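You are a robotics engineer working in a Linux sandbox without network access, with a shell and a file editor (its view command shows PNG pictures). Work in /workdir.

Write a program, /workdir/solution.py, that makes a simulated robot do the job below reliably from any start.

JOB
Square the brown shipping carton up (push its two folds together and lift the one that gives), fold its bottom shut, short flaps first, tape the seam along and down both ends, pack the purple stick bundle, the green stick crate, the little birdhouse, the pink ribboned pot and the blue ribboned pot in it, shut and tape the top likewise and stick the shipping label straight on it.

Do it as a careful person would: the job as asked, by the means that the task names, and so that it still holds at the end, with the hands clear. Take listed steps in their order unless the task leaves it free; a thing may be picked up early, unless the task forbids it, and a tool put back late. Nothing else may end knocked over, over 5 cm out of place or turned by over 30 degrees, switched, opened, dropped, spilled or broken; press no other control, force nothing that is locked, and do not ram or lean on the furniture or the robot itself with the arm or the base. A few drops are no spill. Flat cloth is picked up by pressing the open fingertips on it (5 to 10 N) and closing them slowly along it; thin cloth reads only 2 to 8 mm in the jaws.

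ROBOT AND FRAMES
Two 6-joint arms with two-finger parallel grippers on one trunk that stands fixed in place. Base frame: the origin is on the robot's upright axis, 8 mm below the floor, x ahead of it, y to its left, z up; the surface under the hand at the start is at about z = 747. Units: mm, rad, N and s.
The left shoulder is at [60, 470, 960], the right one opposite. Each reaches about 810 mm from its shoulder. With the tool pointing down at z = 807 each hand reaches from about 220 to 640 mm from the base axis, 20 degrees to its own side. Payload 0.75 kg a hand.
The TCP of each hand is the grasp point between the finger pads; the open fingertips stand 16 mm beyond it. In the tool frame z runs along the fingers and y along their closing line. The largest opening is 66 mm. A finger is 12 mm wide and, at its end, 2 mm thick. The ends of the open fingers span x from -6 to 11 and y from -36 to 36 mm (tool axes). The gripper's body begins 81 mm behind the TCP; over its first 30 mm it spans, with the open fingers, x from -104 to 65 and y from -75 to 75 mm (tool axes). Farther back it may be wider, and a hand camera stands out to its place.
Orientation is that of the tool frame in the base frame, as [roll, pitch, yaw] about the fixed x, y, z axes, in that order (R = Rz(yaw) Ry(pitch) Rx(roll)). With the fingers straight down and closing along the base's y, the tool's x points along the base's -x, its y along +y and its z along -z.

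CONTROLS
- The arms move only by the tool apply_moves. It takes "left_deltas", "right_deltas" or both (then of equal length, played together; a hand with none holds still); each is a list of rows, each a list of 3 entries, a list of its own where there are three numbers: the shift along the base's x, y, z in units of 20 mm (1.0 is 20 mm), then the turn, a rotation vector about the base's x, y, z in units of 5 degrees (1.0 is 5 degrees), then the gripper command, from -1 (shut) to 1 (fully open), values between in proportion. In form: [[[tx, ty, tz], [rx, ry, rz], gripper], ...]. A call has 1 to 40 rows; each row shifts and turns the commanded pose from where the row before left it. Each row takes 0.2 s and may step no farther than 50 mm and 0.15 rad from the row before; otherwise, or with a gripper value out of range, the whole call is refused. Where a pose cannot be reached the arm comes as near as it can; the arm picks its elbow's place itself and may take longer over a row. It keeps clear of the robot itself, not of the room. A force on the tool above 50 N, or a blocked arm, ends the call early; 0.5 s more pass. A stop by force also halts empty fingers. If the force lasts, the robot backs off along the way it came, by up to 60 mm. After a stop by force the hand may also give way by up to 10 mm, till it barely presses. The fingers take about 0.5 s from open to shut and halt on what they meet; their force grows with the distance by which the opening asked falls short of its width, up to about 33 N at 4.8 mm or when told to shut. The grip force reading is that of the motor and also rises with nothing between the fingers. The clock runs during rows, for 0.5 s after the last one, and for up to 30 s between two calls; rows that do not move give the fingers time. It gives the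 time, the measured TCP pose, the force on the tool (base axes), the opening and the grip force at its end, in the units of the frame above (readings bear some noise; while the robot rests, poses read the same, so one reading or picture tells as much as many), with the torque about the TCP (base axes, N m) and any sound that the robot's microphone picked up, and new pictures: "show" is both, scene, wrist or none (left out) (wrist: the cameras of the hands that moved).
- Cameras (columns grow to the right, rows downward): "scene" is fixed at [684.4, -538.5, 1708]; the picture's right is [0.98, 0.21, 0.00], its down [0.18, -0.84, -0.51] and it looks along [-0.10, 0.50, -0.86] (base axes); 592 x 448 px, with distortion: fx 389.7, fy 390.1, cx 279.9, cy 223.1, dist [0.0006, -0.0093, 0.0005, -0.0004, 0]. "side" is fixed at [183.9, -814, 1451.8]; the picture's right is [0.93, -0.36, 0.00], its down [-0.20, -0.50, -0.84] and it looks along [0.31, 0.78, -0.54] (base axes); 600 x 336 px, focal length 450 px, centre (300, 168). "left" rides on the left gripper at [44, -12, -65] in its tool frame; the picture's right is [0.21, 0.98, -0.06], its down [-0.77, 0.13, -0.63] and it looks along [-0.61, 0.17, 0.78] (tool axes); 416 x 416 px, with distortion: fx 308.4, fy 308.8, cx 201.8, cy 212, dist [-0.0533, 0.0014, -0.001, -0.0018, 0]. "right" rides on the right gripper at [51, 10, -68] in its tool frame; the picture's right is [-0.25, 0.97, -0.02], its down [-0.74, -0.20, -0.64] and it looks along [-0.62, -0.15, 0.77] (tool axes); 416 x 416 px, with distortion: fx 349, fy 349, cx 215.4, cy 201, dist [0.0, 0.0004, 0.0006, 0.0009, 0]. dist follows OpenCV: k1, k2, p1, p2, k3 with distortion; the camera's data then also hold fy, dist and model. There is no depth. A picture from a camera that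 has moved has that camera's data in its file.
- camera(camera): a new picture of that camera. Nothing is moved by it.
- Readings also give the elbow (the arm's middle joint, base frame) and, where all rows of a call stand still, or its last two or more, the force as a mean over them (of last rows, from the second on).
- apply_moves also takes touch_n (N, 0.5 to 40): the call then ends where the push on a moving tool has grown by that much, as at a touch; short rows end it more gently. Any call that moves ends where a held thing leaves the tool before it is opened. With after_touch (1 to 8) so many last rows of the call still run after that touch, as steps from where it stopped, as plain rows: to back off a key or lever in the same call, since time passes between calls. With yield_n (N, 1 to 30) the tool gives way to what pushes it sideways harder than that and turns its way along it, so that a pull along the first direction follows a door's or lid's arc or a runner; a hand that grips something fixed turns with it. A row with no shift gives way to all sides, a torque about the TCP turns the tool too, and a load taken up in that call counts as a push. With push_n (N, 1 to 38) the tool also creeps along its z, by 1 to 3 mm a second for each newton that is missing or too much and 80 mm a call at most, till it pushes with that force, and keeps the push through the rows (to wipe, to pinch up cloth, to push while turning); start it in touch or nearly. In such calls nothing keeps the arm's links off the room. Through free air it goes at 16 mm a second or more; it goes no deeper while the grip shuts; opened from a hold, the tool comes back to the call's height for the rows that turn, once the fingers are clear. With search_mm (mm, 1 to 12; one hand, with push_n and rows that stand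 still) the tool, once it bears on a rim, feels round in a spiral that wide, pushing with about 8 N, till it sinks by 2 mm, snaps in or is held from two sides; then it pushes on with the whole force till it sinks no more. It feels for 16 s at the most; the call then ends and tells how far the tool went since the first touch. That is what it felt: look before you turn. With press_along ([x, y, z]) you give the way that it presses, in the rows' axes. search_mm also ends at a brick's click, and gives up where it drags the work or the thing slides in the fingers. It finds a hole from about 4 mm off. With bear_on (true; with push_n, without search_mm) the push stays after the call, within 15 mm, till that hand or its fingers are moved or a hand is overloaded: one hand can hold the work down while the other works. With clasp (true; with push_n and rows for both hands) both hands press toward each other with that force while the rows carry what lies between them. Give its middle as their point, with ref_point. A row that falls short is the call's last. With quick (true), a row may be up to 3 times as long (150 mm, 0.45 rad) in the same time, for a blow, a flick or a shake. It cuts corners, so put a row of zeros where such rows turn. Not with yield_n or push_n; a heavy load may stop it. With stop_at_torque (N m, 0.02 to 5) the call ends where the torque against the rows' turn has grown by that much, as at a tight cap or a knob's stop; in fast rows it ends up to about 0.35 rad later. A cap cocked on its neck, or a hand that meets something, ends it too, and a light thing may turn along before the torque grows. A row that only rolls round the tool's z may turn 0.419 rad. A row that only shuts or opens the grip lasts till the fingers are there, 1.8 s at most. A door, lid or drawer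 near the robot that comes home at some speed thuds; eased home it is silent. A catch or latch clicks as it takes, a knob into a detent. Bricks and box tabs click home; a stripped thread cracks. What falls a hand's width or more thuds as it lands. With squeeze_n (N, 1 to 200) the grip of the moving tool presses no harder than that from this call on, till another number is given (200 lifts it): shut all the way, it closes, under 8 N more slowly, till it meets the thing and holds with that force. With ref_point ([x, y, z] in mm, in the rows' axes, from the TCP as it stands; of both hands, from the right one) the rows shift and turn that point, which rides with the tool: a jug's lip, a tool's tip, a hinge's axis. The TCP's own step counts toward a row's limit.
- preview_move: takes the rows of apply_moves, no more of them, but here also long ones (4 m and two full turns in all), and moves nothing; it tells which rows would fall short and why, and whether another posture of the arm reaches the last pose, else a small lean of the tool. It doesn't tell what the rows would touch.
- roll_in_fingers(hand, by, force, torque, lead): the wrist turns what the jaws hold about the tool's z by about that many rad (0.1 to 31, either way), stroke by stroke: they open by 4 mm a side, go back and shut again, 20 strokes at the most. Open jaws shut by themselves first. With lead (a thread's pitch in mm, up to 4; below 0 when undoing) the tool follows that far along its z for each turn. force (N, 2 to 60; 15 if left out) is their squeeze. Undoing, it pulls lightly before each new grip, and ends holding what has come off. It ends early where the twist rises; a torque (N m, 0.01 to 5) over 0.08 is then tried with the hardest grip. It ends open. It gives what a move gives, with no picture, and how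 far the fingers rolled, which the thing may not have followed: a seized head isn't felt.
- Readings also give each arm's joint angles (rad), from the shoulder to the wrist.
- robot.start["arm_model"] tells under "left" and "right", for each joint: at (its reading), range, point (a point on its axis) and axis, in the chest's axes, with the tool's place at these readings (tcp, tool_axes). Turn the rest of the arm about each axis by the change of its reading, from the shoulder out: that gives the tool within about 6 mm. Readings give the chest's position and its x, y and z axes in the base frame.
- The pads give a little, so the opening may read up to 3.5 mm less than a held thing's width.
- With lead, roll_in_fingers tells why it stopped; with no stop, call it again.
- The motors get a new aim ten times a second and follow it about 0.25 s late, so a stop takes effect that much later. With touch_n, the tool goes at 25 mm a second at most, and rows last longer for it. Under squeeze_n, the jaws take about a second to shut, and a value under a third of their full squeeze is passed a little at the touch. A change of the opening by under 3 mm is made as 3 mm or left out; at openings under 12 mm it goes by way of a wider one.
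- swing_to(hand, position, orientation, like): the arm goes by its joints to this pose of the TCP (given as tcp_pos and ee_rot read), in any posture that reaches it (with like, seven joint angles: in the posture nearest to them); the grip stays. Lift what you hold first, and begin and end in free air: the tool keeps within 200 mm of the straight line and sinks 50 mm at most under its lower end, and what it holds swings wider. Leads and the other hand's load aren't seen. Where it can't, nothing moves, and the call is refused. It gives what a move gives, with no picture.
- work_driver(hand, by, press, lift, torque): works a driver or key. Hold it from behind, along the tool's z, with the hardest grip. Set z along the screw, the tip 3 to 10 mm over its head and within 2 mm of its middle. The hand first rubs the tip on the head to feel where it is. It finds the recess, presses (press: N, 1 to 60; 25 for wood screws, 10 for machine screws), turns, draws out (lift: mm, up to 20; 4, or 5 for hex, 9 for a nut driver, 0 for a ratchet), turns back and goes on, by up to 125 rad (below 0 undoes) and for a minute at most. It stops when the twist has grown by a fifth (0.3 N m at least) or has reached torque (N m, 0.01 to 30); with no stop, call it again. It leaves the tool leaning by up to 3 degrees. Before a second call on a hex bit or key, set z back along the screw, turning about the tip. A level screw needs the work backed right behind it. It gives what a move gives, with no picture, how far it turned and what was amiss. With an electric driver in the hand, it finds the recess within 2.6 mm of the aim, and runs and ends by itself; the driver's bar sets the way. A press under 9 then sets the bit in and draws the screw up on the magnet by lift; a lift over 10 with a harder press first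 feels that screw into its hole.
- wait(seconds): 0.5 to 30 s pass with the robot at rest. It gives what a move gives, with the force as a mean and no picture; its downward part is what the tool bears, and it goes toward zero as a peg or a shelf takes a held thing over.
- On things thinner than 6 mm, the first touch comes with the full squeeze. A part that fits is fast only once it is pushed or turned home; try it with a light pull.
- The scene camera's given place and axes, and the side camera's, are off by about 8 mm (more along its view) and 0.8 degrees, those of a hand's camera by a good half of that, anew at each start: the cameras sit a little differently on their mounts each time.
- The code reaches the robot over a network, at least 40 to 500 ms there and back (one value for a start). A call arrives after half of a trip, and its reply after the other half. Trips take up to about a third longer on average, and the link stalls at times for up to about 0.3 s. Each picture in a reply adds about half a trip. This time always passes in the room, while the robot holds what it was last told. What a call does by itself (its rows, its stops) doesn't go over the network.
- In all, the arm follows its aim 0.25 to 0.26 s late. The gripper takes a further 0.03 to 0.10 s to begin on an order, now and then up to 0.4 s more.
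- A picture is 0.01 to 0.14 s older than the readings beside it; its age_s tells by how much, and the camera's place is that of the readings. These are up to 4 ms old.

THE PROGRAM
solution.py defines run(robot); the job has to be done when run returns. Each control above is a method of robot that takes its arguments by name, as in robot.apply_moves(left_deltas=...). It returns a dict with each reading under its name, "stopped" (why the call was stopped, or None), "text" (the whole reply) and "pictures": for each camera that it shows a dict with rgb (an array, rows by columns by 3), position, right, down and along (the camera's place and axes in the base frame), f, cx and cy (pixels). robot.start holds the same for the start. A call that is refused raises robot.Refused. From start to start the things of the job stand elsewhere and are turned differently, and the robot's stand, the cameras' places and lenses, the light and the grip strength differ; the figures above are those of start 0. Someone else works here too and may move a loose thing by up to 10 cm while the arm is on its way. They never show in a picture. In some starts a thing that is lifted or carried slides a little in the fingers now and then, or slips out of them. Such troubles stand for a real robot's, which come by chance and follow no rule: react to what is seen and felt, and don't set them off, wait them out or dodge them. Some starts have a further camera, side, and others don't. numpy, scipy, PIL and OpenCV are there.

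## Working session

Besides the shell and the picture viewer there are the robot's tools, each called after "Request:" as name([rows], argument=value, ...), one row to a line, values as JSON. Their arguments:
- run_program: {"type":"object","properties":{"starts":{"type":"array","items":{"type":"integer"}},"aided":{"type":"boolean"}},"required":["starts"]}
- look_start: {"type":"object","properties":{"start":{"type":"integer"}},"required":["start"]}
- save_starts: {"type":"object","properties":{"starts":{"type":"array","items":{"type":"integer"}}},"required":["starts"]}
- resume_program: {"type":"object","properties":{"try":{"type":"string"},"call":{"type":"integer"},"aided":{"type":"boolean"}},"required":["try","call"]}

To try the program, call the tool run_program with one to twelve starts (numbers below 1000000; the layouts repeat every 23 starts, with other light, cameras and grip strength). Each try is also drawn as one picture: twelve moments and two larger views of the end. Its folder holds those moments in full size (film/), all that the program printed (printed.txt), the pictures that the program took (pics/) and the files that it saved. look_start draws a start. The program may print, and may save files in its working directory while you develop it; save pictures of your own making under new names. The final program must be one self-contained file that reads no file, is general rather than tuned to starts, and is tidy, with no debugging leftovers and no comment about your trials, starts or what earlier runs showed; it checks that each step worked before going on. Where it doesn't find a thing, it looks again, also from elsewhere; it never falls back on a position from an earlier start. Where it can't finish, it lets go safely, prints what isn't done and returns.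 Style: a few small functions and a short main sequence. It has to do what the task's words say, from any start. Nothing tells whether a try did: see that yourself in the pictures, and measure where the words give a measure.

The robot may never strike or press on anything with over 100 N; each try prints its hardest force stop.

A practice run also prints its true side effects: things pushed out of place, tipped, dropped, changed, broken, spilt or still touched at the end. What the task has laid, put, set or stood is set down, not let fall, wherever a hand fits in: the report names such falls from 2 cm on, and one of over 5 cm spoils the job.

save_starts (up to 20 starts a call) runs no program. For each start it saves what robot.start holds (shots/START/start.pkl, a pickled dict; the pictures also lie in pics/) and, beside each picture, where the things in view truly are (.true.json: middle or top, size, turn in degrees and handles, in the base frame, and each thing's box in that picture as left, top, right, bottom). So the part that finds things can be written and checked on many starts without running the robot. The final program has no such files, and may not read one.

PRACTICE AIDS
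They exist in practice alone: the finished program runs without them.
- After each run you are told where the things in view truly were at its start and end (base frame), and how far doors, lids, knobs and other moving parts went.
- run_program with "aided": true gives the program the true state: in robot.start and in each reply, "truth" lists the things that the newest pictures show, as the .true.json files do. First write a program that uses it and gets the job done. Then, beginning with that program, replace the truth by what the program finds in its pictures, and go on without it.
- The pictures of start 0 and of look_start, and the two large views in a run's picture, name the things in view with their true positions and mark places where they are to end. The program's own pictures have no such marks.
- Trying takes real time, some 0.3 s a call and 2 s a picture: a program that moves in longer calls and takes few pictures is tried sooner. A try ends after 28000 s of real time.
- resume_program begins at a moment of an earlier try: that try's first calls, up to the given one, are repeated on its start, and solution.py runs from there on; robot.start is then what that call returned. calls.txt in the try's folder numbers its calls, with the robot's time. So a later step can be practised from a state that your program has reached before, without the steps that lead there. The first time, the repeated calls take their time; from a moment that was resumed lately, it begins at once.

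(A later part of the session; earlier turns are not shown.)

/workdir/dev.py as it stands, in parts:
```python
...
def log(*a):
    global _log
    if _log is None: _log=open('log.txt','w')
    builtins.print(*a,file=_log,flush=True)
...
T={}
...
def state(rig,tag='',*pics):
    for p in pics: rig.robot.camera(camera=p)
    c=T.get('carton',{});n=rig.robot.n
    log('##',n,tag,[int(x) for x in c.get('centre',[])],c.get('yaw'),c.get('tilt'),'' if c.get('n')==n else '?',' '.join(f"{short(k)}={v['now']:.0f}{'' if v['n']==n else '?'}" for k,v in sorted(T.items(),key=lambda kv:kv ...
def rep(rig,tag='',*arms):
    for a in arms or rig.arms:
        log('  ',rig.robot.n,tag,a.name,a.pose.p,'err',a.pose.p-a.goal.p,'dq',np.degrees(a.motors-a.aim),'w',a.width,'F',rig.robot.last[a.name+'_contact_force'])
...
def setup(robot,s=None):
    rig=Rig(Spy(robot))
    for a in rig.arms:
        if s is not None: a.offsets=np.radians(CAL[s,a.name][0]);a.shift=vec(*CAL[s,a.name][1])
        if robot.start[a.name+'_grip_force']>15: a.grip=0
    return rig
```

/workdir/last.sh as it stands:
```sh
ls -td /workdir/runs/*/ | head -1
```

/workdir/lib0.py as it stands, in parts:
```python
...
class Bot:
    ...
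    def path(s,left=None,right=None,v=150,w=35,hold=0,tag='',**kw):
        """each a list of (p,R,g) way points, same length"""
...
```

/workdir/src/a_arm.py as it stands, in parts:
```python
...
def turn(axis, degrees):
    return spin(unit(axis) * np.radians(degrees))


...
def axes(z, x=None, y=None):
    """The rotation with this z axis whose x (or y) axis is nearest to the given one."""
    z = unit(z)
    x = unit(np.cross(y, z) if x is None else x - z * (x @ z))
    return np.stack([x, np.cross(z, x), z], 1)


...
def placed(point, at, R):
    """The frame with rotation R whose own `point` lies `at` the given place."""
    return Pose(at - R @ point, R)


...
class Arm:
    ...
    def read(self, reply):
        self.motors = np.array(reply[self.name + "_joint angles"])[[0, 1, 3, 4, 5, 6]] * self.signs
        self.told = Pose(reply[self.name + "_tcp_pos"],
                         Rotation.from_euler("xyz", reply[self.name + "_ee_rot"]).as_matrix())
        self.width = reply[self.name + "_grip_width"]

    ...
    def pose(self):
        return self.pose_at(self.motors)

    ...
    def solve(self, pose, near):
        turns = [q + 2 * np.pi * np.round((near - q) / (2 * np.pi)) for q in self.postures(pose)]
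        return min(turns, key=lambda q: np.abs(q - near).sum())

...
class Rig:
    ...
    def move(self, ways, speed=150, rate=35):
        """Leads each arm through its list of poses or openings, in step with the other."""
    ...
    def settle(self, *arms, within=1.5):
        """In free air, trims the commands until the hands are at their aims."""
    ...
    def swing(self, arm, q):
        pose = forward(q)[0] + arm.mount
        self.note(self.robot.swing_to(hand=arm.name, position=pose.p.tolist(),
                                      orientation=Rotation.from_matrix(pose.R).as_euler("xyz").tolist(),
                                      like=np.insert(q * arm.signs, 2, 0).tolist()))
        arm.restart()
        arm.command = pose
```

Request:
run_program(starts=[19], aided=true)

```text
start 19: the program ran to its end; ended at 122 s after 112 calls; force stops 0; side effects: none; picture: runs/009_start19/film.png
truly, at the start (base frame, mm): brown shipping carton middle [426.0, 81.0, 737.0], turned -95.0 degrees; purple stick bundle middle [285.0, 307.0, 747.0], turned -72.0 degrees; brown shipping carton inside top [381.0, 85.0, 824.0], turned -95.0 degrees; green stick crate middle [371.0, 316.0, 751.0], turned -141.0 degrees; little birdhouse middle [620.0, -34.0, 766.0], turned -118.0 degrees; pink ribboned pot middle [599.0, 199.0, 766.0], turned 133.0 degrees; blue ribboned pot middle [535.0, 296.0, 766.0], turned -168.0 degrees; shipping label middle [673.0, -326.0, 811.0], turned -99.0 degrees; brown shipping carton back wall middle [411.0, -88.0, 747.0], turned to 178.0 degrees (shut 90.0, open 0.0); brown shipping carton back bottom flap middle [318.0, -80.0, 747.0], turned to 0.0 degrees (shut 90.0, open 0.0); brown shipping carton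 back top flap middle [505.0, -96.0, 747.0], turned to 0.0 degrees (shut 90.0, open 0.0); red tape gun middle [426.0, -342.0, 764.0], turned 0.0 degrees; brown shipping carton front bottom flap middle [332.0, 89.0, 737.0], turned to 0.0 degrees (shut 90.0, open 0.0); brown shipping carton front top flap middle [519.0, 74.0, 737.0], turned to 0.0 degrees (shut 90.0, open 0.0); brown shipping carton left wall middle [428.0, 116.0, 744.0], turned to 2.0 degrees (shut 90.0, open 0.0); brown shipping carton left bottom flap middle [339.0, 124.0, 744.0], turned to 0.0 degrees (shut 90.0, open 0.0)
truly, at the end (base frame, mm): purple stick bundle middle [285.0, 307.0, 747.0], turned -72.0 degrees; brown shipping carton inside top [385.0, 121.0, 824.0], turned -96.0 degrees; green stick crate middle [371.0, 316.0, 751.0], turned -141.0 degrees; little birdhouse middle [620.0, -34.0, 766.0], turned -118.0 degrees; pink ribboned pot middle [605.0, 205.0, 766.0], turned 133.0 degrees; blue ribboned pot middle [535.0, 296.0, 766.0], turned -168.0 degrees; shipping label middle [673.0, -326.0, 811.0], turned -99.0 degrees; brown shipping carton left wall middle [433.0, 151.0, 744.0], turned to 2.0 degrees (shut 90.0, open 0.0); brown shipping carton left bottom flap middle [344.0, 161.0, 744.0], turned to 0.1 degrees (shut 90.0, open 0.0); brown shipping carton left top flap middle [522.0, 141.0, 744.0], turned to 0.0 degrees (shut 90.0, open 0.0); brown shipping carton front bottom flap middle [336.0, 126.0, 737.0], turned to 0.0 degrees (shut 90.0, open 0.0); brown shipping carton right wall middle [408.0, -88.0, 740.0], turned to 2.0 degrees (shut 90.0, open 0.0); brown shipping carton front top flap middle [523.0, 106.0, 737.0], turned to 0.1 degrees (shut 90.0, open 0.0);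 red tape gun middle [426.0, -342.0, 764.0], turned 0.0 degrees; brown shipping carton right bottom flap middle [318.0, -78.0, 740.0], turned to -0.0 degrees (shut 90.0, open 0.0); brown shipping carton right top flap middle [497.0, -97.0, 740.0], turned to -0.0 degrees (shut 90.0, open 0.0)
truly, parts that move: brown shipping carton back wall turns from 90 (shut) to 0 (open) degrees: 178 at the start, 175.4 to 178 on the way, 178 at the end; brown shipping carton back bottom flap turns from 90 (shut) to 0 (open) degrees: 0 at the start, 0 to 0.1 on the way, 0.1 at the end; brown shipping carton back top flap turns from 90 (shut) to 0 (open) degrees: 0 at the start, 0 to 0 on the way, 0 at the end; brown shipping carton front bottom flap turns from 90 (shut) to 0 (open) degrees: 0 at the start, 0 to 0 on the way, 0 at the end; brown shipping carton front top flap turns from 90 (shut) to 0 (open) degrees: 0 at the start, 0 to 0.1 on the way, 0.1 at the end; brown shipping carton left wall turns from 90 (shut) to 0 (open) degrees: 2 at the start, 2 to 4.6 on the way, 2 at the end; brown shipping carton left bottom flap turns from 90 (shut) to 0 (open) degrees: 0 at the start, 0 to 0.1 on the way, 0.1 at the end; brown shipping carton left top flap turns from 90 (shut) to 0 (open) degrees: 0 at the start, 0 to 0 on the way, 0 at the end
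```

```bash
cd /workdir; cat $(sh last.sh)log.txt | sed 's/dq \[[^]]*\]//' | cut -c1-150 | head -64
```

```text
   4 table left [434.6 181.3 765.2] err [-0.1  0.7  8.3]  w 66.0 F [-6.1, 6.6, 22.1]
   4 table right [ 402.1 -191.8  760.6] err [-0.1 -0.7  2.6]  w 66.0 F [-0.4, -2.3, 13.3]
tip offsets 5.344839970506655 -0.41509682795538083
   11 h 3 8.5 left [433.8 175.8 767.4] err [-0.5 -0.9 -0.8]  w 66.0 F [5.5, -3.2, 2.5]
   11 h 3 8.5 right [ 400.7 -187.6  767.5] err [-1.8 -0.5 -1.6]  w 66.0 F [2.6, 2.6, 1.4]
   13 9 left [436.3 171.9 770.1] err [2.4 0.3 2. ]  w 66.0 F [-12.7, 9.0, 2.8]
   13 9 right [ 404.3 -182.7  771.6] err [ 1.4 -0.6  2.5]  w 66.0 F [-9.7, -7.3, 4.5]
2.0 [426.0, 81.0, 737.0] 0
   15 16 left [439.1 172.1 769.6] err [5.8 7.5 1.5]  w 66.0 F [-11.9, 15.4, 3.8]
   15 16 right [ 407.9 -181.7  771.2] err [ 4.3 -6.5  2.1]  w 66.0 F [-12.0, -13.7, 5.9]
2.0 [429.0, 81.0, 737.0] 0
   17 20 left [440.6 171.  769.2] err [ 7.6 10.3  1. ]  w 66.0 F [-12.8, 18.2, 4.1]
   17 20 right [ 407.6 -182.3  773.1] err [  3.7 -11.1  -4. ]  w 66.0 F [-1.3, -9.0, -11.0]
2.0 [429.0, 81.0, 738.0] 0
   19 26 left [442.6 171.2 769. ] err [10.2 16.5  0.8]  w 66.0 F [-13.9, 24.0, 6.3]
   19 26 right [ 408.9 -182.1  774.4] err [  4.4 -16.9  -4.6]  w 66.0 F [-7.8, -18.4, -2.1]
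3.3 [431.0, 81.0, 737.0] 0
   21 32 left [445.5 171.7 768.6] err [13.6 22.9  0.4]  w 66.0 F [-12.4, 28.1, 8.9]
   21 32 right [ 412.5 -180.3  778. ] err [  7.6 -21.1  -3. ]  w 66.0 F [-13.6, -27.2, 5.1]
4.4 [434.0, 82.0, 737.0] 0
   23 38 left [448.1 171.2 768.3] err [16.7 28.4  0.1]  w 66.0 F [-13.9, 33.7, 11.1]
   23 38 right [ 414.1 -180.6  776.7] err [  8.6 -27.3  -6.3]  w 66.0 F [-15.5, -32.8, 5.6]
4.2 [436.0, 81.0, 737.0] 0
   25 42 left [449.1 171.2 767.8] err [18.  32.4 -0.3]  w 66.0 F [-13.5, 37.1, 10.3]
   25 42 right [ 416.  -180.2  778. ] err [ 10.2 -31.   -7.1]  w 66.0 F [-15.5, -35.3, 6.4]
4.4 [437.0, 81.0, 737.0] 0
## 27  [437, 81, 737] -95.0 0  bbf=0 fbf=0 lbf=0 btf=0 ftf=0 ltf=0 bw=176 lw=4
   39 h 3 7 left [433.2 176.1 766.2] err [-1.2  0.5 -2. ]  w 66.0 F [-11.7, 7.6, 1.9]
   39 h 3 7 right [ 400.1 -188.8  766.1] err [-2.4 -0.7 -1.5]  w 66.0 F [2.4, 1.9, 5.0]
   41 9 left [434.8 172.3 767.2] err [ 0.9  1.7 -1. ]  w 66.0 F [-6.6, 4.3, 4.7]
   41 9 right [ 404.4 -183.1  768.2] err [1.4 0.1 0.6]  w 66.0 F [-10.1, -7.2, 2.9]
2.0 [426.0, 80.0, 737.0] 0
   43 16 left [436.8 171.4 766.6] err [ 3.4  7.7 -1.5]  w 66.0 F [-13.4, 15.4, 6.1]
   43 16 right [ 407.1 -182.1  768. ] err [ 3.5 -6.   0.4]  w 66.0 F [-11.2, -13.8, 7.0]
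2.0 [429.0, 81.0, 737.0] 0
   45 20 left [438.6 171.  766.2] err [ 5.7 11.4 -2. ]  w 66.0 F [-13.4, 17.5, 6.8]
   45 20 right [ 404.8 -181.6  768.8] err [ 0.9 -9.5 -6.8]  w 66.0 F [-1.3, -9.0, -10.3]
2.0 [430.0, 81.0, 738.0] 0
   47 26 left [441.  170.9 766.2] err [ 8.5 17.2 -1.9]  w 66.0 F [-13.4, 22.7, 8.6]
   47 26 right [ 407.1 -180.8  771. ] err [  2.7 -14.6  -6.5]  w 66.0 F [-6.1, -17.6, -1.1]
3.4 [432.0, 81.0, 737.0] 0
   49 32 left [443.6 170.8 765.8] err [11.7 23.  -2.3]  w 66.0 F [-13.6, 27.8, 11.3]
   49 32 right [ 410.3 -180.9  773.3] err [  5.3 -20.6  -6.2]  w 66.0 F [-11.3, -26.9, 3.2]
4.3 [435.0, 81.0, 737.0] 0
   51 38 left [445.8 170.8 765.4] err [14.4 29.1 -2.8]  w 66.0 F [-13.0, 33.8, 11.6]
   51 38 right [ 413.3 -180.5  773.4] err [  7.8 -26.3  -8.2]  w 66.0 F [-14.2, -32.7, 5.6]
4.2 [437.0, 81.0, 737.0] 0
   53 42 left [447.8 170.3 765.4] err [16.7 32.5 -2.7]  w 66.0 F [-14.4, 35.3, 13.4]
   53 42 right [ 414.6 -180.6  773.3] err [  8.7 -30.3 -10.2]  w 66.0 F [-15.2, -36.6, 6.0]
4.2 [439.0, 81.0, 737.0] 0
## 55  [439, 81, 737] -96.0 0  bbf=0 fbf=0 lbf=0 btf=0 ftf=0 ltf=0 bw=176 lw=4
   66 h 2 10 left [434.9 173.8 767.2] err [-0.5 -1.8  0. ]  w 66.0 F [-13.1, 6.6, 3.2]
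   66 h 2 10 right [ 402.7 -186.   770.5] err [-0.8  2.1 -0.1]  w 66.0 F [-4.2, -1.3, 3.0]
   68 9 left [436.5 171.3 767.7] err [1.6 0.7 0.6]  w 66.0 F [-12.5, 9.0, 3.4]
   68 9 right [ 403.8 -183.8  771.7] err [-0.2 -0.7  1.1]  w 66.0 F [-9.8, -7.0, 4.1]
2.0 [427.0, 80.0, 737.0] 0
   70 16 left [439.4 171.1 766.6] err [ 5.   7.4 -0.5]  w 66.0 F [-12.5, 14.7, 5.9]
   70 16 right [ 405.9 -182.6  771.2] err [ 1.3 -6.4  0.6]  w 66.0 F [-11.8, -13.4, 7.8]
2.0 [429.0, 81.0, 737.0] 0
   72 20 left [441.4 170.7 765.8] err [ 7.4 11.1 -1.3]  w 66.0 F [-12.9, 17.8, 6.6]
   72 20 right [ 404.5 -182.4  773.7] err [ -0.4 -10.2  -4.9]  w 66.0 F [-1.9, -9.4, -10.3]
2.0 [430.0, 80.0, 738.0] 0
   74 26 left [443.4 171.1 765.6] err [10.  17.4 -1.6]  w 66.0 F [-13.1, 23.4, 7.7]
   74 26 right [ 407.  -181.5  775.9] err [  1.6 -15.4  -4.7]  w 66.0 F [-9.6, -20.1, -1.6]
```

```bash
cd /workdir && ls && cat src/a_arm.py && cat dev.py && cat solution.py
```

```text
__pycache__
an1.py
an2.py
an3.py
an4.py
an5.py
an6.py
an7.py
cam.py
dev.py
last.sh
lib0.py
log.txt
mont.py
pics
runs
shots
solution.py
src
start0
tmp
import cv2
import numpy as np
from scipy import ndimage
from scipy.optimize import least_squares
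from scipy.spatial.transform import Rotation

X, Y, Z = np.eye(3)


class Trouble(Exception):
    """A step could not be done."""


# ---------------------------------------------------------------- geometry

def vec(*values):
    return np.array(values, float)


def unit(v):
    return np.asarray(v, float) / np.linalg.norm(v)


def spin(rotvec):
    return cv2.Rodrigues(np.asarray(rotvec, float))[0]


def turn(axis, degrees):
    return spin(unit(axis) * np.radians(degrees))


def rotvec(matrix):
    return Rotation.from_matrix(matrix).as_rotvec()


def axes(z, x=None, y=None):
    """The rotation with this z axis whose x (or y) axis is nearest to the given one."""
    z = unit(z)
    x = unit(np.cross(y, z) if x is None else x - z * (x @ z))
    return np.stack([x, np.cross(z, x), z], 1)


class Pose:
    """A rigid frame; `pose @ other` chains frames and `pose(points)` maps points."""

    def __init__(self, p=(0, 0, 0), R=np.eye(3)):
        self.p, self.R = np.array(p, float), np.array(R, float)

    def __matmul__(self, other):
        return Pose(self(other.p), self.R @ other.R)

    def __call__(self, points):
        return np.asarray(points, float) @ self.R.T + self.p

    def __add__(self, shift):
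        return Pose(self.p + shift, self.R)

    @property
    def inv(self):
        return Pose(-self.p @ self.R, self.R.T)

    @property
    def yaw(self):
        return np.degrees(np.arctan2(self.R[1, 0], self.R[0, 0]))

    def toward(self, other, part):
        return Pose(self.p + (other.p - self.p) * part, spin(rotvec(other.R @ self.R.T) * part) @ self.R)


def placed(point, at, R):
    """The frame with rotation R whose own `point` lies `at` the given place."""
    return Pose(at - R @ point, R)


# ---------------------------------------------------------------- arms

UPPER_ARM, FOREARM, HAND, ELBOW_CRANK = 305.9, 300.0, 199.7, 0.1974
JOINT_MIN = vec(-3.054, -1.815, 0.21, -3.054, -1.832, -3.054)
JOINT_MAX = vec(3.054, 1.221, 3.106, 3.054, 2.199, 3.054)
JOINT_FRICTION = np.radians([0.24, 0.7, 0.55, 0.28, 0.33, 0.3])
JOINT_SAG = np.radians([0, 0.22, 0.1, 0.9, 0.4, 0])
OPEN = 66.0


def forward(q):
    """The tool's pose and the elbow's place, from the shoulder."""
    waist = spin(Z * q[0])
    elbow = waist @ spin(Y * (q[1] + ELBOW_CRANK))[:, 2] * UPPER_ARM
    forearm = waist @ spin(Y * (q[1] + q[2]))
    R = forearm @ spin(Z * q[3]) @ spin(Y * q[4]) @ spin(Z * q[5])
    return Pose(elbow + forearm[:, 2] * FOREARM + R[:, 2] * HAND, R), elbow


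def inverse(pose):
    """The joint angles for a tool pose from the shoulder, with the wrist bent either way."""
    wrist = pose.p - pose.R[:, 2] * HAND
    bend = np.arccos(np.clip((wrist @ wrist - UPPER_ARM ** 2 - FOREARM ** 2) / (2 * UPPER_ARM * FOREARM), -1, 1))
    lift = np.arctan2(np.hypot(*wrist[:2]), wrist[2])
    lift -= np.arctan2(FOREARM * np.sin(bend), UPPER_ARM + FOREARM * np.cos(bend))
    waist = np.arctan2(wrist[1], wrist[0])
    M = (spin(Z * waist) @ spin(Y * (lift + bend))).T @ pose.R
    return [vec(waist, lift - ELBOW_CRANK, bend + ELBOW_CRANK, np.arctan2(s * M[1, 2], s * M[0, 2]),
                s * np.arccos(np.clip(M[2, 2], -1, 1)), np.arctan2(s * M[2, 1], -s * M[2, 0])) for s in (1, -1)]


def joint_margin(q):
    return min((q - JOINT_MIN).min(), (JOINT_MAX - q).min())


def gravity_torque(q, load=0.0, load_at=(0, 0, 0)):
    """N m on each joint from the arm's own weight and a load (kg) in the hand."""
    tool, elbow = forward(q)
    wrist = tool.p - tool.R[:, 2] * HAND
    mass = vec(0.8, 0.74, 0.67, load)
    where = np.array([elbow * 0.7, elbow + (wrist - elbow) * 0.63, tool((-10, 0, -110)), tool(load_at)])
    across, along = spin(Z * q[0])[:, 1], unit(wrist - elbow)
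    joints = [(Z * 0, Z, 0), (Z * 0, across, 0), (elbow, across, 1), (wrist, along, 2),
              (wrist, spin(along * q[3]) @ across, 2), (wrist, tool.R[:, 2], 2)]
    levers = [(mass[k:] @ (where[k:] - point), axis) for point, axis, k in joints]
    return 9.81e-3 * np.array([lever[0] * axis[1] - lever[1] * axis[0] for lever, axis in levers])


class Arm:
    """One arm: its calibration, its aim, and the lead that its soft joints need."""

    def __init__(self, name, reply):
        self.name, self.side = name, 1 if name == "left" else -1
        self.signs = vec(-self.side, 1, 1, -self.side, 1, -self.side)
        self.mount = vec(60, 470 * self.side, 960)
        self.offsets, self.shift = np.zeros(6), np.zeros(3)
        self.load = (0.0, (0, 0, 0))
        self.read(reply)
        self.grip = self.width
        self.restart()

    def read(self, reply):
        self.motors = np.array(reply[self.name + "_joint angles"])[[0, 1, 3, 4, 5, 6]] * self.signs
        self.told = Pose(reply[self.name + "_tcp_pos"],
                         Rotation.from_euler("xyz", reply[self.name + "_ee_rot"]).as_matrix())
        self.width = reply[self.name + "_grip_width"]

    def restart(self):
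        """Takes the measured pose as the aim."""
        self.aim = self.motors.copy()
        self.command = forward(self.motors - np.radians([0, 0.7, 0.5, 0, 0, 0]))[0] + self.mount
        self.drag, self.trim = np.zeros(6), np.zeros(6)

    def pose_at(self, motors):
        return forward(motors + self.offsets)[0] + (self.mount + self.shift)

    @property
    def pose(self):
        return self.pose_at(self.motors)

    @property
    def goal(self):
        return self.pose_at(self.aim)

    def postures(self, pose):
        return [q - self.offsets for q in inverse(pose + -(self.mount + self.shift))]

    def solve(self, pose, near):
        turns = [q + 2 * np.pi * np.round((near - q) / (2 * np.pi)) for q in self.postures(pose)]
        return min(turns, key=lambda q: np.abs(q - near).sum())

    def rows_to(self, q, grip):
        """The shift and turn of the command that bring the motors to q, against friction and gravity."""
        step = q - self.aim
        self.drag += (np.sign(step) - self.drag) * (1 - np.exp(-np.abs(step) / 0.005))
        torque = gravity_torque(q, *self.load)
        friction = JOINT_FRICTION + np.radians(0.08) * abs(torque[1]) * vec(0, 1, 0, 0, 0, 0)
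        lead = self.drag * friction - JOINT_SAG * torque + self.trim
        command = forward(np.clip(q + lead, JOINT_MIN + 0.02, JOINT_MAX - 0.02))[0] + self.mount
        shift, twist = command.p - self.command.p, rotvec(command.R @ self.command.R.T)
        self.aim, self.command, self.grip = q, command, grip
        return [(shift / 20).tolist(), (np.degrees(twist) / 5).tolist(), float(np.clip(2 * grip / OPEN - 1, -1, 1))]


class Rig:
    """The robot with both arms, moved in true poses."""

    def __init__(self, robot):
        self.robot = robot
        self.left, self.right = self.arms = Arm("left", robot.start), Arm("right", robot.start)

    def note(self, reply):
        self.reply = reply
        for arm in self.arms:
            arm.read(reply)
        return reply

    def play(self, tracks):
        """Runs lists of (joint angles, opening), one entry a row, for one arm or both."""
        count = len(next(iter(tracks.values())))
        for first in range(0, count, 40):
            rows = {arm.name + "_deltas": [arm.rows_to(*entry) for entry in track[first:first + 40]]
                    for arm, track in tracks.items()}
            stopped = self.note(self.robot.apply_moves(**rows))["stopped"]
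            if stopped:
                for arm in tracks:
                    arm.restart()
                return stopped
        return None

    def move(self, ways, speed=150, rate=35):
        """Leads each arm through its list of poses or openings, in step with the other."""
        tracks = {arm: [(arm.aim, arm.grip)] for arm in ways}
        for stage in zip(*ways.values()):
            legs = {}
            for arm, target in zip(ways, stage):
                q, grip = tracks[arm][-1]
                start = arm.pose_at(q)
                legs[arm] = (start, target, grip) if isinstance(target, Pose) else (start, start, target)
            seconds = max(max(np.linalg.norm(b.p - a.p) / speed, np.degrees(np.linalg.norm(rotvec(b.R @ a.R.T))) / rate)
                          for a, b, _ in legs.values())
            count = max(1, int(np.ceil(seconds / 0.2 - 0.01)))
            for arm, (a, b, grip) in legs.items():
                for k in range(count):
                    q = arm.solve(a.toward(b, (k + 1) / count), tracks[arm][-1][0])
                    if joint_margin(q) < -0.03:
                        raise Trouble(f"the {arm.name} arm cannot reach {np.round(b.p)} {q}")
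                    tracks[arm].append((q, grip))
        return self.play(self.smooth(tracks))

    @staticmethod
    def smooth(tracks, most=0.11):
        """Splits the rows in which a joint would turn too far."""
        out = {arm: [] for arm in tracks}
        for k in range(1, len(next(iter(tracks.values())))):
            parts = int(max(np.abs(t[k][0] - t[k - 1][0]).max() for t in tracks.values()) / (2 * most)) + 1
            for arm, t in tracks.items():
                out[arm] += [(t[k - 1][0] + (t[k][0] - t[k - 1][0]) * (i + 1) / parts, t[k][1]) for i in range(parts)]
        return out

    def go(self, arm, *way, **pace):
        return self.move({arm: way}, **pace)

    def settle(self, *arms, within=1.5):
        """In free air, trims the commands until the hands are at their aims."""
        for _ in range(4):
            off = [arm for arm in arms if np.linalg.norm(arm.pose.p - arm.goal.p) > within]
            if not off:
                return
            tracks = {}
            for arm in off:
                tracks[arm] = [(arm.aim, arm.grip)]
                miss = arm.aim - arm.motors
                arm.trim += 0.8 * miss
                arm.drag = np.where(np.abs(miss) > 0.003, np.sign(miss), arm.drag)
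            self.play(tracks)

    def swing(self, arm, q):
        pose = forward(q)[0] + arm.mount
        self.note(self.robot.swing_to(hand=arm.name, position=pose.p.tolist(),
                                      orientation=Rotation.from_matrix(pose.R).as_euler("xyz").tolist(),
                                      like=np.insert(q * arm.signs, 2, 0).tolist()))
        arm.restart()
        arm.command = pose
"""practice helpers: loads src/*.py into one namespace, adds logging and truth"""
import sys,glob,pickle,builtins,time,traceback
for _f in sorted(glob.glob('/workdir/src/*.py')): exec(compile(open(_f).read(),_f,'exec'))
np.set_printoptions(precision=1,suppress=True,linewidth=200)
_log=None
def log(*a):
    global _log
    if _log is None: _log=open('log.txt','w')
    builtins.print(*a,file=_log,flush=True)
DOWN=axes(-Z,-X)
T={}
class Spy:
    def __init__(s,robot): s._r=robot;s.start=robot.start;s.Refused=robot.Refused;s.n=0;s.upd(robot.start);s.last=robot.start
    def upd(s,r):
        for x in r.get('truth') or []: T[x['name'].replace('brown shipping carton ','').replace('brown shipping ','')]=dict(x,n=s.n)
    def __getattr__(s,k):
        def f(**kw):
            r=getattr(s._r,k)(**kw);s.n+=1;s.upd(r)
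            if 'clock' in r: s.last=r
            if r.get('stopped'): log('!! STOP call',s.n,r['stopped'][:400])
            for l in r['text'].split('\n'):
                if any(w in l.lower() for w in('sound','heard','thud','click','micro')): log('  ~',s.n,l[:150])
            if k=='camera': pickle.dump(dict(pic=r['pictures'][kw['camera']],read={a:b for a,b in s.last.items() if a not in('pictures','arm_model','truth')},T=dict(T)),open(f"c{s.n:03d}_{kw['camera']}.pkl",'wb'))
            return r
        return f
def short(k): return ''.join(w[0] for w in k.split())
def state(rig,tag='',*pics):
    for p in pics: rig.robot.camera(camera=p)
    c=T.get('carton',{});n=rig.robot.n
    log('##',n,tag,[int(x) for x in c.get('centre',[])],c.get('yaw'),c.get('tilt'),'' if c.get('n')==n else '?',' '.join(f"{short(k)}={v['now']:.0f}{'' if v['n']==n else '?'}" for k,v in sorted(T.items(),key=lambda kv:kv[0].split()[1:]+kv[0].split()) if 'now' in v))
def rep(rig,tag='',*arms):
    for a in arms or rig.arms:
        log('  ',rig.robot.n,tag,a.name,a.pose.p,'err',a.pose.p-a.goal.p,'dq',np.degrees(a.motors-a.aim),'w',a.width,'F',rig.robot.last[a.name+'_contact_force'])
CAL={(19,'left'):([.4,-.6,0,-1.8,-1,2.2],[-.7,1.2,.2]),(19,'right'):([.2,.4,-.7,-.8,1.1,1.],[1.9,0,-1.3]),(5,'left'):([.7,.4,-.3,-2.2,.9,3],[4.3,2.1,1.7]),(5,'right'):([.2,0,.1,-1.5,3.4,-.4],[11.7,3.3,.4]),(3,'left'):([-1.1,.1,.1,3.7,1.7,-1.2],[7.4,-3.1,.4]),(3,'right'):([1,.2,-.1,-3.1,1.1,-1.3],[4.9,2,1.9])}
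def setup(robot,s=None):
    rig=Rig(Spy(robot))
    for a in rig.arms:
        if s is not None: a.offsets=np.radians(CAL[s,a.name][0]);a.shift=vec(*CAL[s,a.name][1])
        if robot.start[a.name+'_grip_force']>15: a.grip=0
    return rig
import sys; sys.path.insert(0,'/workdir')
from dev import *
def run(robot):
    rig=setup(robot,19);L,R=rig.arms;c=T['carton'];zt=c['foot_top_z'][0];first=True
    tipL=vec(0,33,16);tipR=vec(0,-33,16)
    for hl,hr in((3,8.5),(3,7),(2,10),(4,9)):
        c=T['carton'];u=-turn(Z,c['yaw'])@X;O=vec(*c['centre'][:2],zt)
        Ap=O+u*121;B=O-u*120;C=B-u*171
        RL=axes(-Z-u*.3,y=u);RR=axes(-Z+u*.35,y=u)
        pl=placed(tipL,Ap+u*6,RL);pr=placed(tipR,C-u*8,RR)
        if first:
            rig.swing(L,L.solve(pl+Z*200,L.aim));rig.swing(R,R.solve(pr+Z*200,R.aim))
        rig.move({L:[pl+Z*60,pl+Z*25],R:[pr+Z*60,pr+Z*25]});rig.settle(L,R)
        if first:
            rig.move({L:[pl+-Z*3],R:[pr+-Z*3]},speed=30);rep(rig,'table');first=False
            dl,dr=L.pose.p[2]-pl.p[2],R.pose.p[2]-pr.p[2];log('tip offsets',dl,dr)
            rig.move({L:[pl+Z*25],R:[pr+Z*25]})
        pl=pl+Z*(dl+hl);pr=pr+Z*(dr+hr)
        rig.move({L:[pl],R:[pr]},speed=30);rig.move({L:[pl+-u*4],R:[pr+u*4]},speed=30);rig.settle(L,R,within=.8);rep(rig,f'h {hl} {hr}')
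        for d,z in((9,0),(16,0),(20,8),(26,10),(32,12),(38,14),(42,16)):
            st=rig.move({L:[pl+-u*d],R:[pr+(Z*z+u*d)]},speed=30);rig.note(rig.robot.wait(seconds=1));rep(rig,d);log(T['left wall']['now'],T['carton']['centre'],T['carton']['tilt'])
            if st or T['left wall']['now']>6 or max(np.linalg.norm(rig.reply[h+'_contact_force']) for h in('left','right'))>43: break
        state(rig,'','left','right')
        if T['left wall']['now']>6: break
        rig.move({L:[pl+Z*2,pl+(Z*3+u*5),pl+(Z*30+u*5)],R:[pr,pr+-u*10,pr+(Z*30-u*10)]},speed=40)
    state(rig,'','side')
```

View /workdir/start0/pics/000_scene.png

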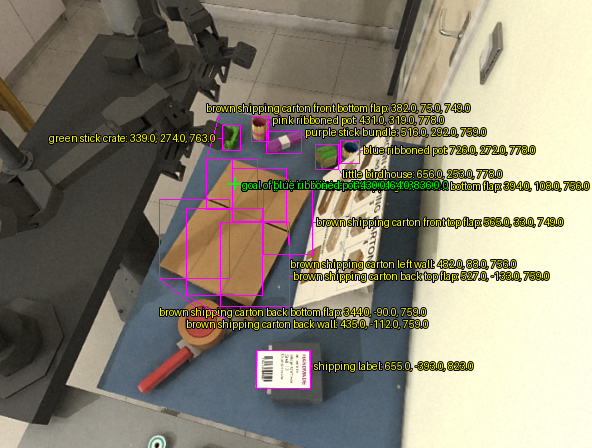

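```bash
cd /workdir && cat > solution.py <<'E'
import sys; sys.path.insert(0,'/workdir')
from dev import *
def run(robot):
    rig=setup(robot,19);L,R=rig.arms;c=T['carton'];zt=c['foot_top_z'][0]
    tipL=vec(0,33,16);tipR=vec(0,-33,16);hl,hr=3,8.5
    u=-turn(Z,c['yaw'])@X;O=vec(*c['centre'][:2],zt)
    Ap=O+u*121;B=O-u*120;C=B-u*171
    RL=axes(-Z-u*.3,y=u);RR=axes(-Z+u*.35,y=u)
    pl=placed(tipL,Ap+u*6,RL);pr=placed(tipR,C-u*8,RR)
    rig.swing(L,L.solve(pl+Z*200,L.aim));rig.swing(R,R.solve(pr+Z*200,R.aim))
    rig.move({L:[pl+Z*60,pl+Z*25],R:[pr+Z*60,pr+Z*25]});rig.settle(L,R)
    rig.move({L:[pl+-Z*3],R:[pr+-Z*3]},speed=30);rep(rig,'table')
    dl,dr=L.pose.p[2]-pl.p[2],R.pose.p[2]-pr.p[2];log('tip offsets',dl,dr)
    rig.move({L:[pl+Z*25],R:[pr+Z*25]})
    pl=pl+Z*(dl+hl);pr=pr+Z*(dr+hr)
    rig.move({L:[pl],R:[pr]},speed=30);rig.move({L:[pl+-u*4],R:[pr+u*4]},speed=30);rig.settle(L,R,within=.8);rep(rig,f'h {hl} {hr}')
    for d,th in((16,2),(20,5),(24,7),(24,9),(24,12),(22,16),(18,25),(14,40),(12,60),(12,75)):
        t=np.radians(th)
        st=rig.move({L:[pl+-u*d],R:[pr+(Z*(171*np.sin(t)-6)+u*(d+171*(1-np.cos(t))))]},speed=30);rig.robot.camera(camera='side');rep(rig,f'{d} {th}');log(T['left wall']['now'],T['carton']['centre'],T['carton']['tilt'])
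        if st: break
    state(rig,'','left','right','scene')
E
```

```text
(no output)
```

Request:
run_program(starts=[19], aided=true)

```text
start 19: the program ran to its end; ended at 27 s after 34 calls; force stops 1, the hardest at 50 N; side effects: none; picture: runs/010_start19/film.png
truly, at the start (base frame, mm): brown shipping carton middle [426.0, 81.0, 737.0], turned -95.0 degrees; purple stick bundle middle [285.0, 307.0, 747.0], turned -72.0 degrees; brown shipping carton inside top [381.0, 85.0, 824.0], turned -95.0 degrees; green stick crate middle [371.0, 316.0, 751.0], turned -141.0 degrees; little birdhouse middle [620.0, -34.0, 766.0], turned -118.0 degrees; pink ribboned pot middle [599.0, 199.0, 766.0], turned 133.0 degrees; blue ribboned pot middle [535.0, 296.0, 766.0], turned -168.0 degrees; shipping label middle [673.0, -326.0, 811.0], turned -99.0 degrees; brown shipping carton back wall middle [411.0, -88.0, 747.0], turned to 178.0 degrees (shut 90.0, open 0.0); brown shipping carton back bottom flap middle [318.0, -80.0, 747.0], turned to 0.0 degrees (shut 90.0, open 0.0); brown shipping carton back top flap middle [505.0, -96.0, 747.0], turned to 0.0 degrees (shut 90.0, open 0.0); red tape gun middle [426.0, -342.0, 764.0], turned 0.0 degrees; brown shipping carton front bottom flap middle [332.0, 89.0, 737.0], turned to 0.0 degrees (shut 90.0, open 0.0); brown shipping carton front top flap middle [519.0, 74.0, 737.0], turned to 0.0 degrees (shut 90.0, open 0.0); brown shipping carton left wall middle [428.0, 116.0, 744.0], turned to 2.0 degrees (shut 90.0, open 0.0); brown shipping carton left bottom flap middle [339.0, 124.0, 744.0], turned to 0.0 degrees (shut 90.0, open 0.0)
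truly, at the end (base frame, mm): brown shipping carton middle [452.0, 116.0, 737.0], turned -90.0 degrees; purple stick bundle middle [285.0, 307.0, 747.0], turned -72.0 degrees; brown shipping carton inside top [408.0, 117.0, 824.0], turned -90.0 degrees; green stick crate middle [371.0, 316.0, 751.0], turned -141.0 degrees; little birdhouse middle [661.0, -35.0, 766.0], turned -86.0 degrees; pink ribboned pot middle [615.0, 204.0, 766.0], turned 128.0 degrees; blue ribboned pot middle [535.0, 296.0, 766.0], turned -168.0 degrees; shipping label middle [673.0, -326.0, 811.0], turned -99.0 degrees; brown shipping carton left wall middle [453.0, 152.0, 744.0], turned to 2.0 degrees (shut 90.0, open 0.0); brown shipping carton left bottom flap middle [363.0, 152.0, 745.0], turned to -0.9 degrees (shut 90.0, open 0.0); brown shipping carton left top flap middle [543.0, 151.0, 744.0], turned to 0.1 degrees (shut 90.0, open 0.0); brown shipping carton front bottom flap middle [359.0, 117.0, 738.0], turned to 0.7 degrees (shut 90.0, open 0.0); brown shipping carton front top flap middle [546.0, 116.0, 737.0], turned to 0.1 degrees (shut 90.0, open 0.0); brown shipping carton back wall middle [451.0, -53.0, 747.0], turned to 178.0 degrees (shut 90.0, open 0.0); brown shipping carton back top flap middle [545.0, -54.0, 747.0], turned to -0.0 degrees (shut 90.0, open 0.0); brown shipping carton back bottom flap middle [357.0, -53.0, 747.0], turned to 0.0 degrees (shut 90.0, open 0.0)
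truly, parts that move: brown shipping carton back wall turns from 90 (shut) to 0 (open) degrees: 178 at the start, 169.7 to 178 on the way, 178 at the end; brown shipping carton back bottom flap turns from 90 (shut) to 0 (open) degrees: 0 at the start, 0 to 0 on the way, 0 at the end; brown shipping carton back top flap turns from 90 (shut) to 0 (open) degrees: 0 at the start, -0.7 to 0 on the way, -0 at the end; brown shipping carton front bottom flap turns from 90 (shut) to 0 (open) degrees: 0 at the start, 0 to 0.8 on the way, 0.7 at the end; brown shipping carton front top flap turns from 90 (shut) to 0 (open) degrees: 0 at the start, -0.5 to 0.1 on the way, 0.1 at the end; brown shipping carton left wall turns from 90 (shut) to 0 (open) degrees: 2 at the start, 2 to 10.3 on the way, 2 at the end; brown shipping carton left bottom flap turns from 90 (shut) to 0 (open) degrees: 0 at the start, -1.1 to 0 on the way, -0.9 at the end; brown shipping carton left top flap turns from 90 (shut) to 0 (open) degrees: 0 at the start, 0 to 0.5 on the way, 0.1 at the end
```

```bash
cd /workdir && d=$(sh last.sh); cat $d/log.txt; ls $d $d/pics
```

```text
   4 table left [435.8 180.8 765.4] err [1.1 0.2 8.6] dq [ 0.1 -1.1  0.1  0.2  0.7 -0.3] w 66.0 F [-7.2, 7.2, 21.8]
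   4 table right [ 400.2 -191.3  760.5] err [-2.  -0.2  2.5] dq [ 0.  -0.5  0.4  0.2  0.4  0.1] w 66.0 F [-2.7, -3.8, 17.0]
tip offsets 5.550067596485633 -0.537619954053298
   11 h 3 8.5 left [433.1 176.  768.6] err [-1.3 -0.7  0.2] dq [-0.1 -0.1  0.2 -0.2 -0.   0.3] w 66.0 F [-13.1, 6.5, 2.8]
   11 h 3 8.5 right [ 402.  -185.6  769.2] err [-0.6  1.6  0.3] dq [ 0.2  0.1 -0.4 -0.6  0.5  0.6] w 66.0 F [-7.0, -6.3, 3.0]
   13 16 2 left [437.  173.9 766.1] err [ 3.7  9.2 -2.2] dq [ 1.   0.2  0.1  0.7  0.4 -0. ] w 66.0 F [-13.3, 17.6, 5.5]
   13 16 2 right [ 406.1 -179.5  771.3] err [ 2.5 -4.4  2.4] dq [-0.5 -0.4 -0.1 -1.1  0.6  0.1] w 66.0 F [-11.8, -15.7, 6.7]
2.0 [428.0, 84.0, 737.0] 0
   15 20 5 left [437.9 173.7 766.2] err [ 4.9 13.  -2.2] dq [1.5 0.1 0.2 0.8 0.6 0.2] w 66.0 F [-13.0, 19.3, 6.2]
   15 20 5 right [ 406.3 -179.5  774.2] err [ 2.3 -9.  -3.7] dq [-0.9  0.3 -0.  -1.4  0.7  0.2] w 66.0 F [-1.2, -10.8, -9.9]
2.1 [429.0, 83.0, 738.0] 1
   17 24 7 left [440.3 173.  765.7] err [ 7.7 16.3 -2.7] dq [1.9 0.1 0.2 1.1 0.6 0. ] w 66.0 F [-13.7, 23.1, 7.5]
   17 24 7 right [ 408.5 -178.6  780. ] err [  4.1 -12.7  -3.8] dq [-1.3  0.3  0.1 -1.9  0.7  0.3] w 66.0 F [-1.4, -14.3, -10.4]
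5.1 [431.0, 83.0, 737.0] 0
   19 24 9 left [440.2 173.2 765.6] err [ 7.5 16.5 -2.8] dq [ 1.9  0.1  0.2  1.3  0.6 -0.1] w 66.0 F [-11.9, 22.0, 7.3]
   19 24 9 right [ 409.1 -178.   785.8] err [  4.7 -12.9  -3.9] dq [-1.4  0.3  0.1 -1.8  0.7  0.3] w 66.0 F [-2.2, -15.1, -9.2]
7.1 [431.0, 83.0, 737.0] 0
   21 24 12 left [440.2 173.4 765.5] err [ 7.6 16.7 -2.9] dq [ 1.9  0.1  0.2  1.4  0.6 -0.1] w 66.0 F [-12.4, 21.9, 7.5]
   21 24 12 right [ 410.  -176.4  795.1] err [  5.3 -13.   -3.4] dq [-1.4  0.3 -0.  -1.9  0.8  0.4] w 66.0 F [0.4, -14.9, -9.2]
10.3 [432.0, 83.0, 737.0] 0
   23 22 16 left [440.2 173.4 765.5] err [ 7.4 14.7 -2.9] dq [ 1.6  0.3 -0.1  1.5  0.7 -0.3] w 66.0 F [9.6, 6.3, 3.1]
   23 22 16 right [ 409.8 -176.   806.9] err [  5.1 -13.4  -3.2] dq [-1.4  0.2  0.1 -2.   0.8  0.4] w 66.0 F [-1.6, -14.1, -8.1]
8.2 [431.0, 83.0, 742.0] 3
   25 18 25 left [440.1 176.2 766.1] err [ 6.9 13.5 -2.3] dq [ 1.5  0.1  0.   1.4  0.4 -0.4] w 66.0 F [15.5, 0.5, -4.1]
   25 18 25 right [ 411.  -170.4  833.7] err [  5.8 -13.2  -1.5] dq [-1.4 -0.2  0.3 -1.5  0.5 -0.2] w 66.0 F [-1.5, -13.0, -9.1]
2.0 [431.0, 87.0, 755.0] 9
   27 14 40 left [444.3 182.4 772.5] err [10.8 15.8  4.2] dq [ 2.  -0.7  0.3  1.2  0.3  0.3] w 63.0 F [12.3, 7.0, 0.8]
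   27 14 40 right [ 415.9 -154.8  872.8] err [  9.  -17.5  -0. ] dq [-1.8 -0.4  0.2 -2.1  0.9 -0.1] w 66.0 F [-0.5, -17.3, -7.2]
2.0 [436.0, 95.0, 767.0] 14
   29 12 60 left [453.3 192.2 779.8] err [19.7 23.5 11.5] dq [ 3.2 -1.6  0.1  1.8  0.4  0.2] w 61.4 F [13.4, 16.1, 7.8]
   29 12 60 right [ 438.2 -133.4  912.1] err [ 27.5 -39.5   1.1] dq [-4.5 -0.9  0.8 -3.   1.  -1.2] w 66.0 F [-11.2, -40.8, 4.9]
2.0 [447.0, 108.0, 779.0] 20
!! STOP call 30 stopped in row 7 (right hand): the force on the tool passed its limit at 50 N (the readings are from after the stop); the commanded pose is now the measured one
   31 12 75 left [456.4 196.4 781.8] err [0. 0. 0.] dq [0. 0. 0. 0. 0. 0.] w 66.0 F [6.1, -2.3, 0.8]
   31 12 75 right [ 457.2 -125.4  923.5] err [0. 0. 0.] dq [0. 0. 0. 0. 0. 0.] w 66.0 F [7.5, 6.1, 2.8]
2.0 [452.0, 116.0, 738.0] 1
## 34  [452, 116, 737] -90.0 0  bbf=0 fbf=1 lbf=-1 rbf=-0? btf=-0 ftf=0 ltf=0 bw=178 lw=2
/workdir/runs/010_start19/:
c013_side.pkl
c015_side.pkl
c017_side.pkl
c019_side.pkl
c021_side.pkl
c023_side.pkl
c025_side.pkl
c027_side.pkl
c029_side.pkl
c031_side.pkl
c032_left.pkl
c033_right.pkl
c034_scene.pkl
calls.txt
film
film.png
log.txt
pics
printed.txt
solution.py

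/workdir/runs/010_start19//pics:
000_left.json
000_left.png
000_right.json
000_right.png
000_scene.json
000_scene.png
000_side.json
000_side.png
015_side.json
015_side.png
017_side.json
017_side.png
019_side.json
019_side.png
022_side.json
022_side.png
024_side.json
024_side.png
026_side.json
026_side.png
028_side.json
028_side.png
031_side.json
031_side.png
033_side.json
033_side.png
035_side.json
035_side.png
036_left.json
036_left.png
037_right.json
037_right.png
038_scene.json
038_scene.png
```

```bash
cd /workdir && python3 - <<'E'
s=open('solution.py').read()
s=s.replace("((16,2),(20,5),(24,7),(24,9),(24,12),(22,16),(18,25),(14,40),(12,60),(12,75))","((16,2),(24,5),(30,9),(32,14),(32,20),(32,28),(28,40),(24,55),(20,70),(20,80))")
open('solution.py','w').write(s)
E
```

```text
(no output)
```

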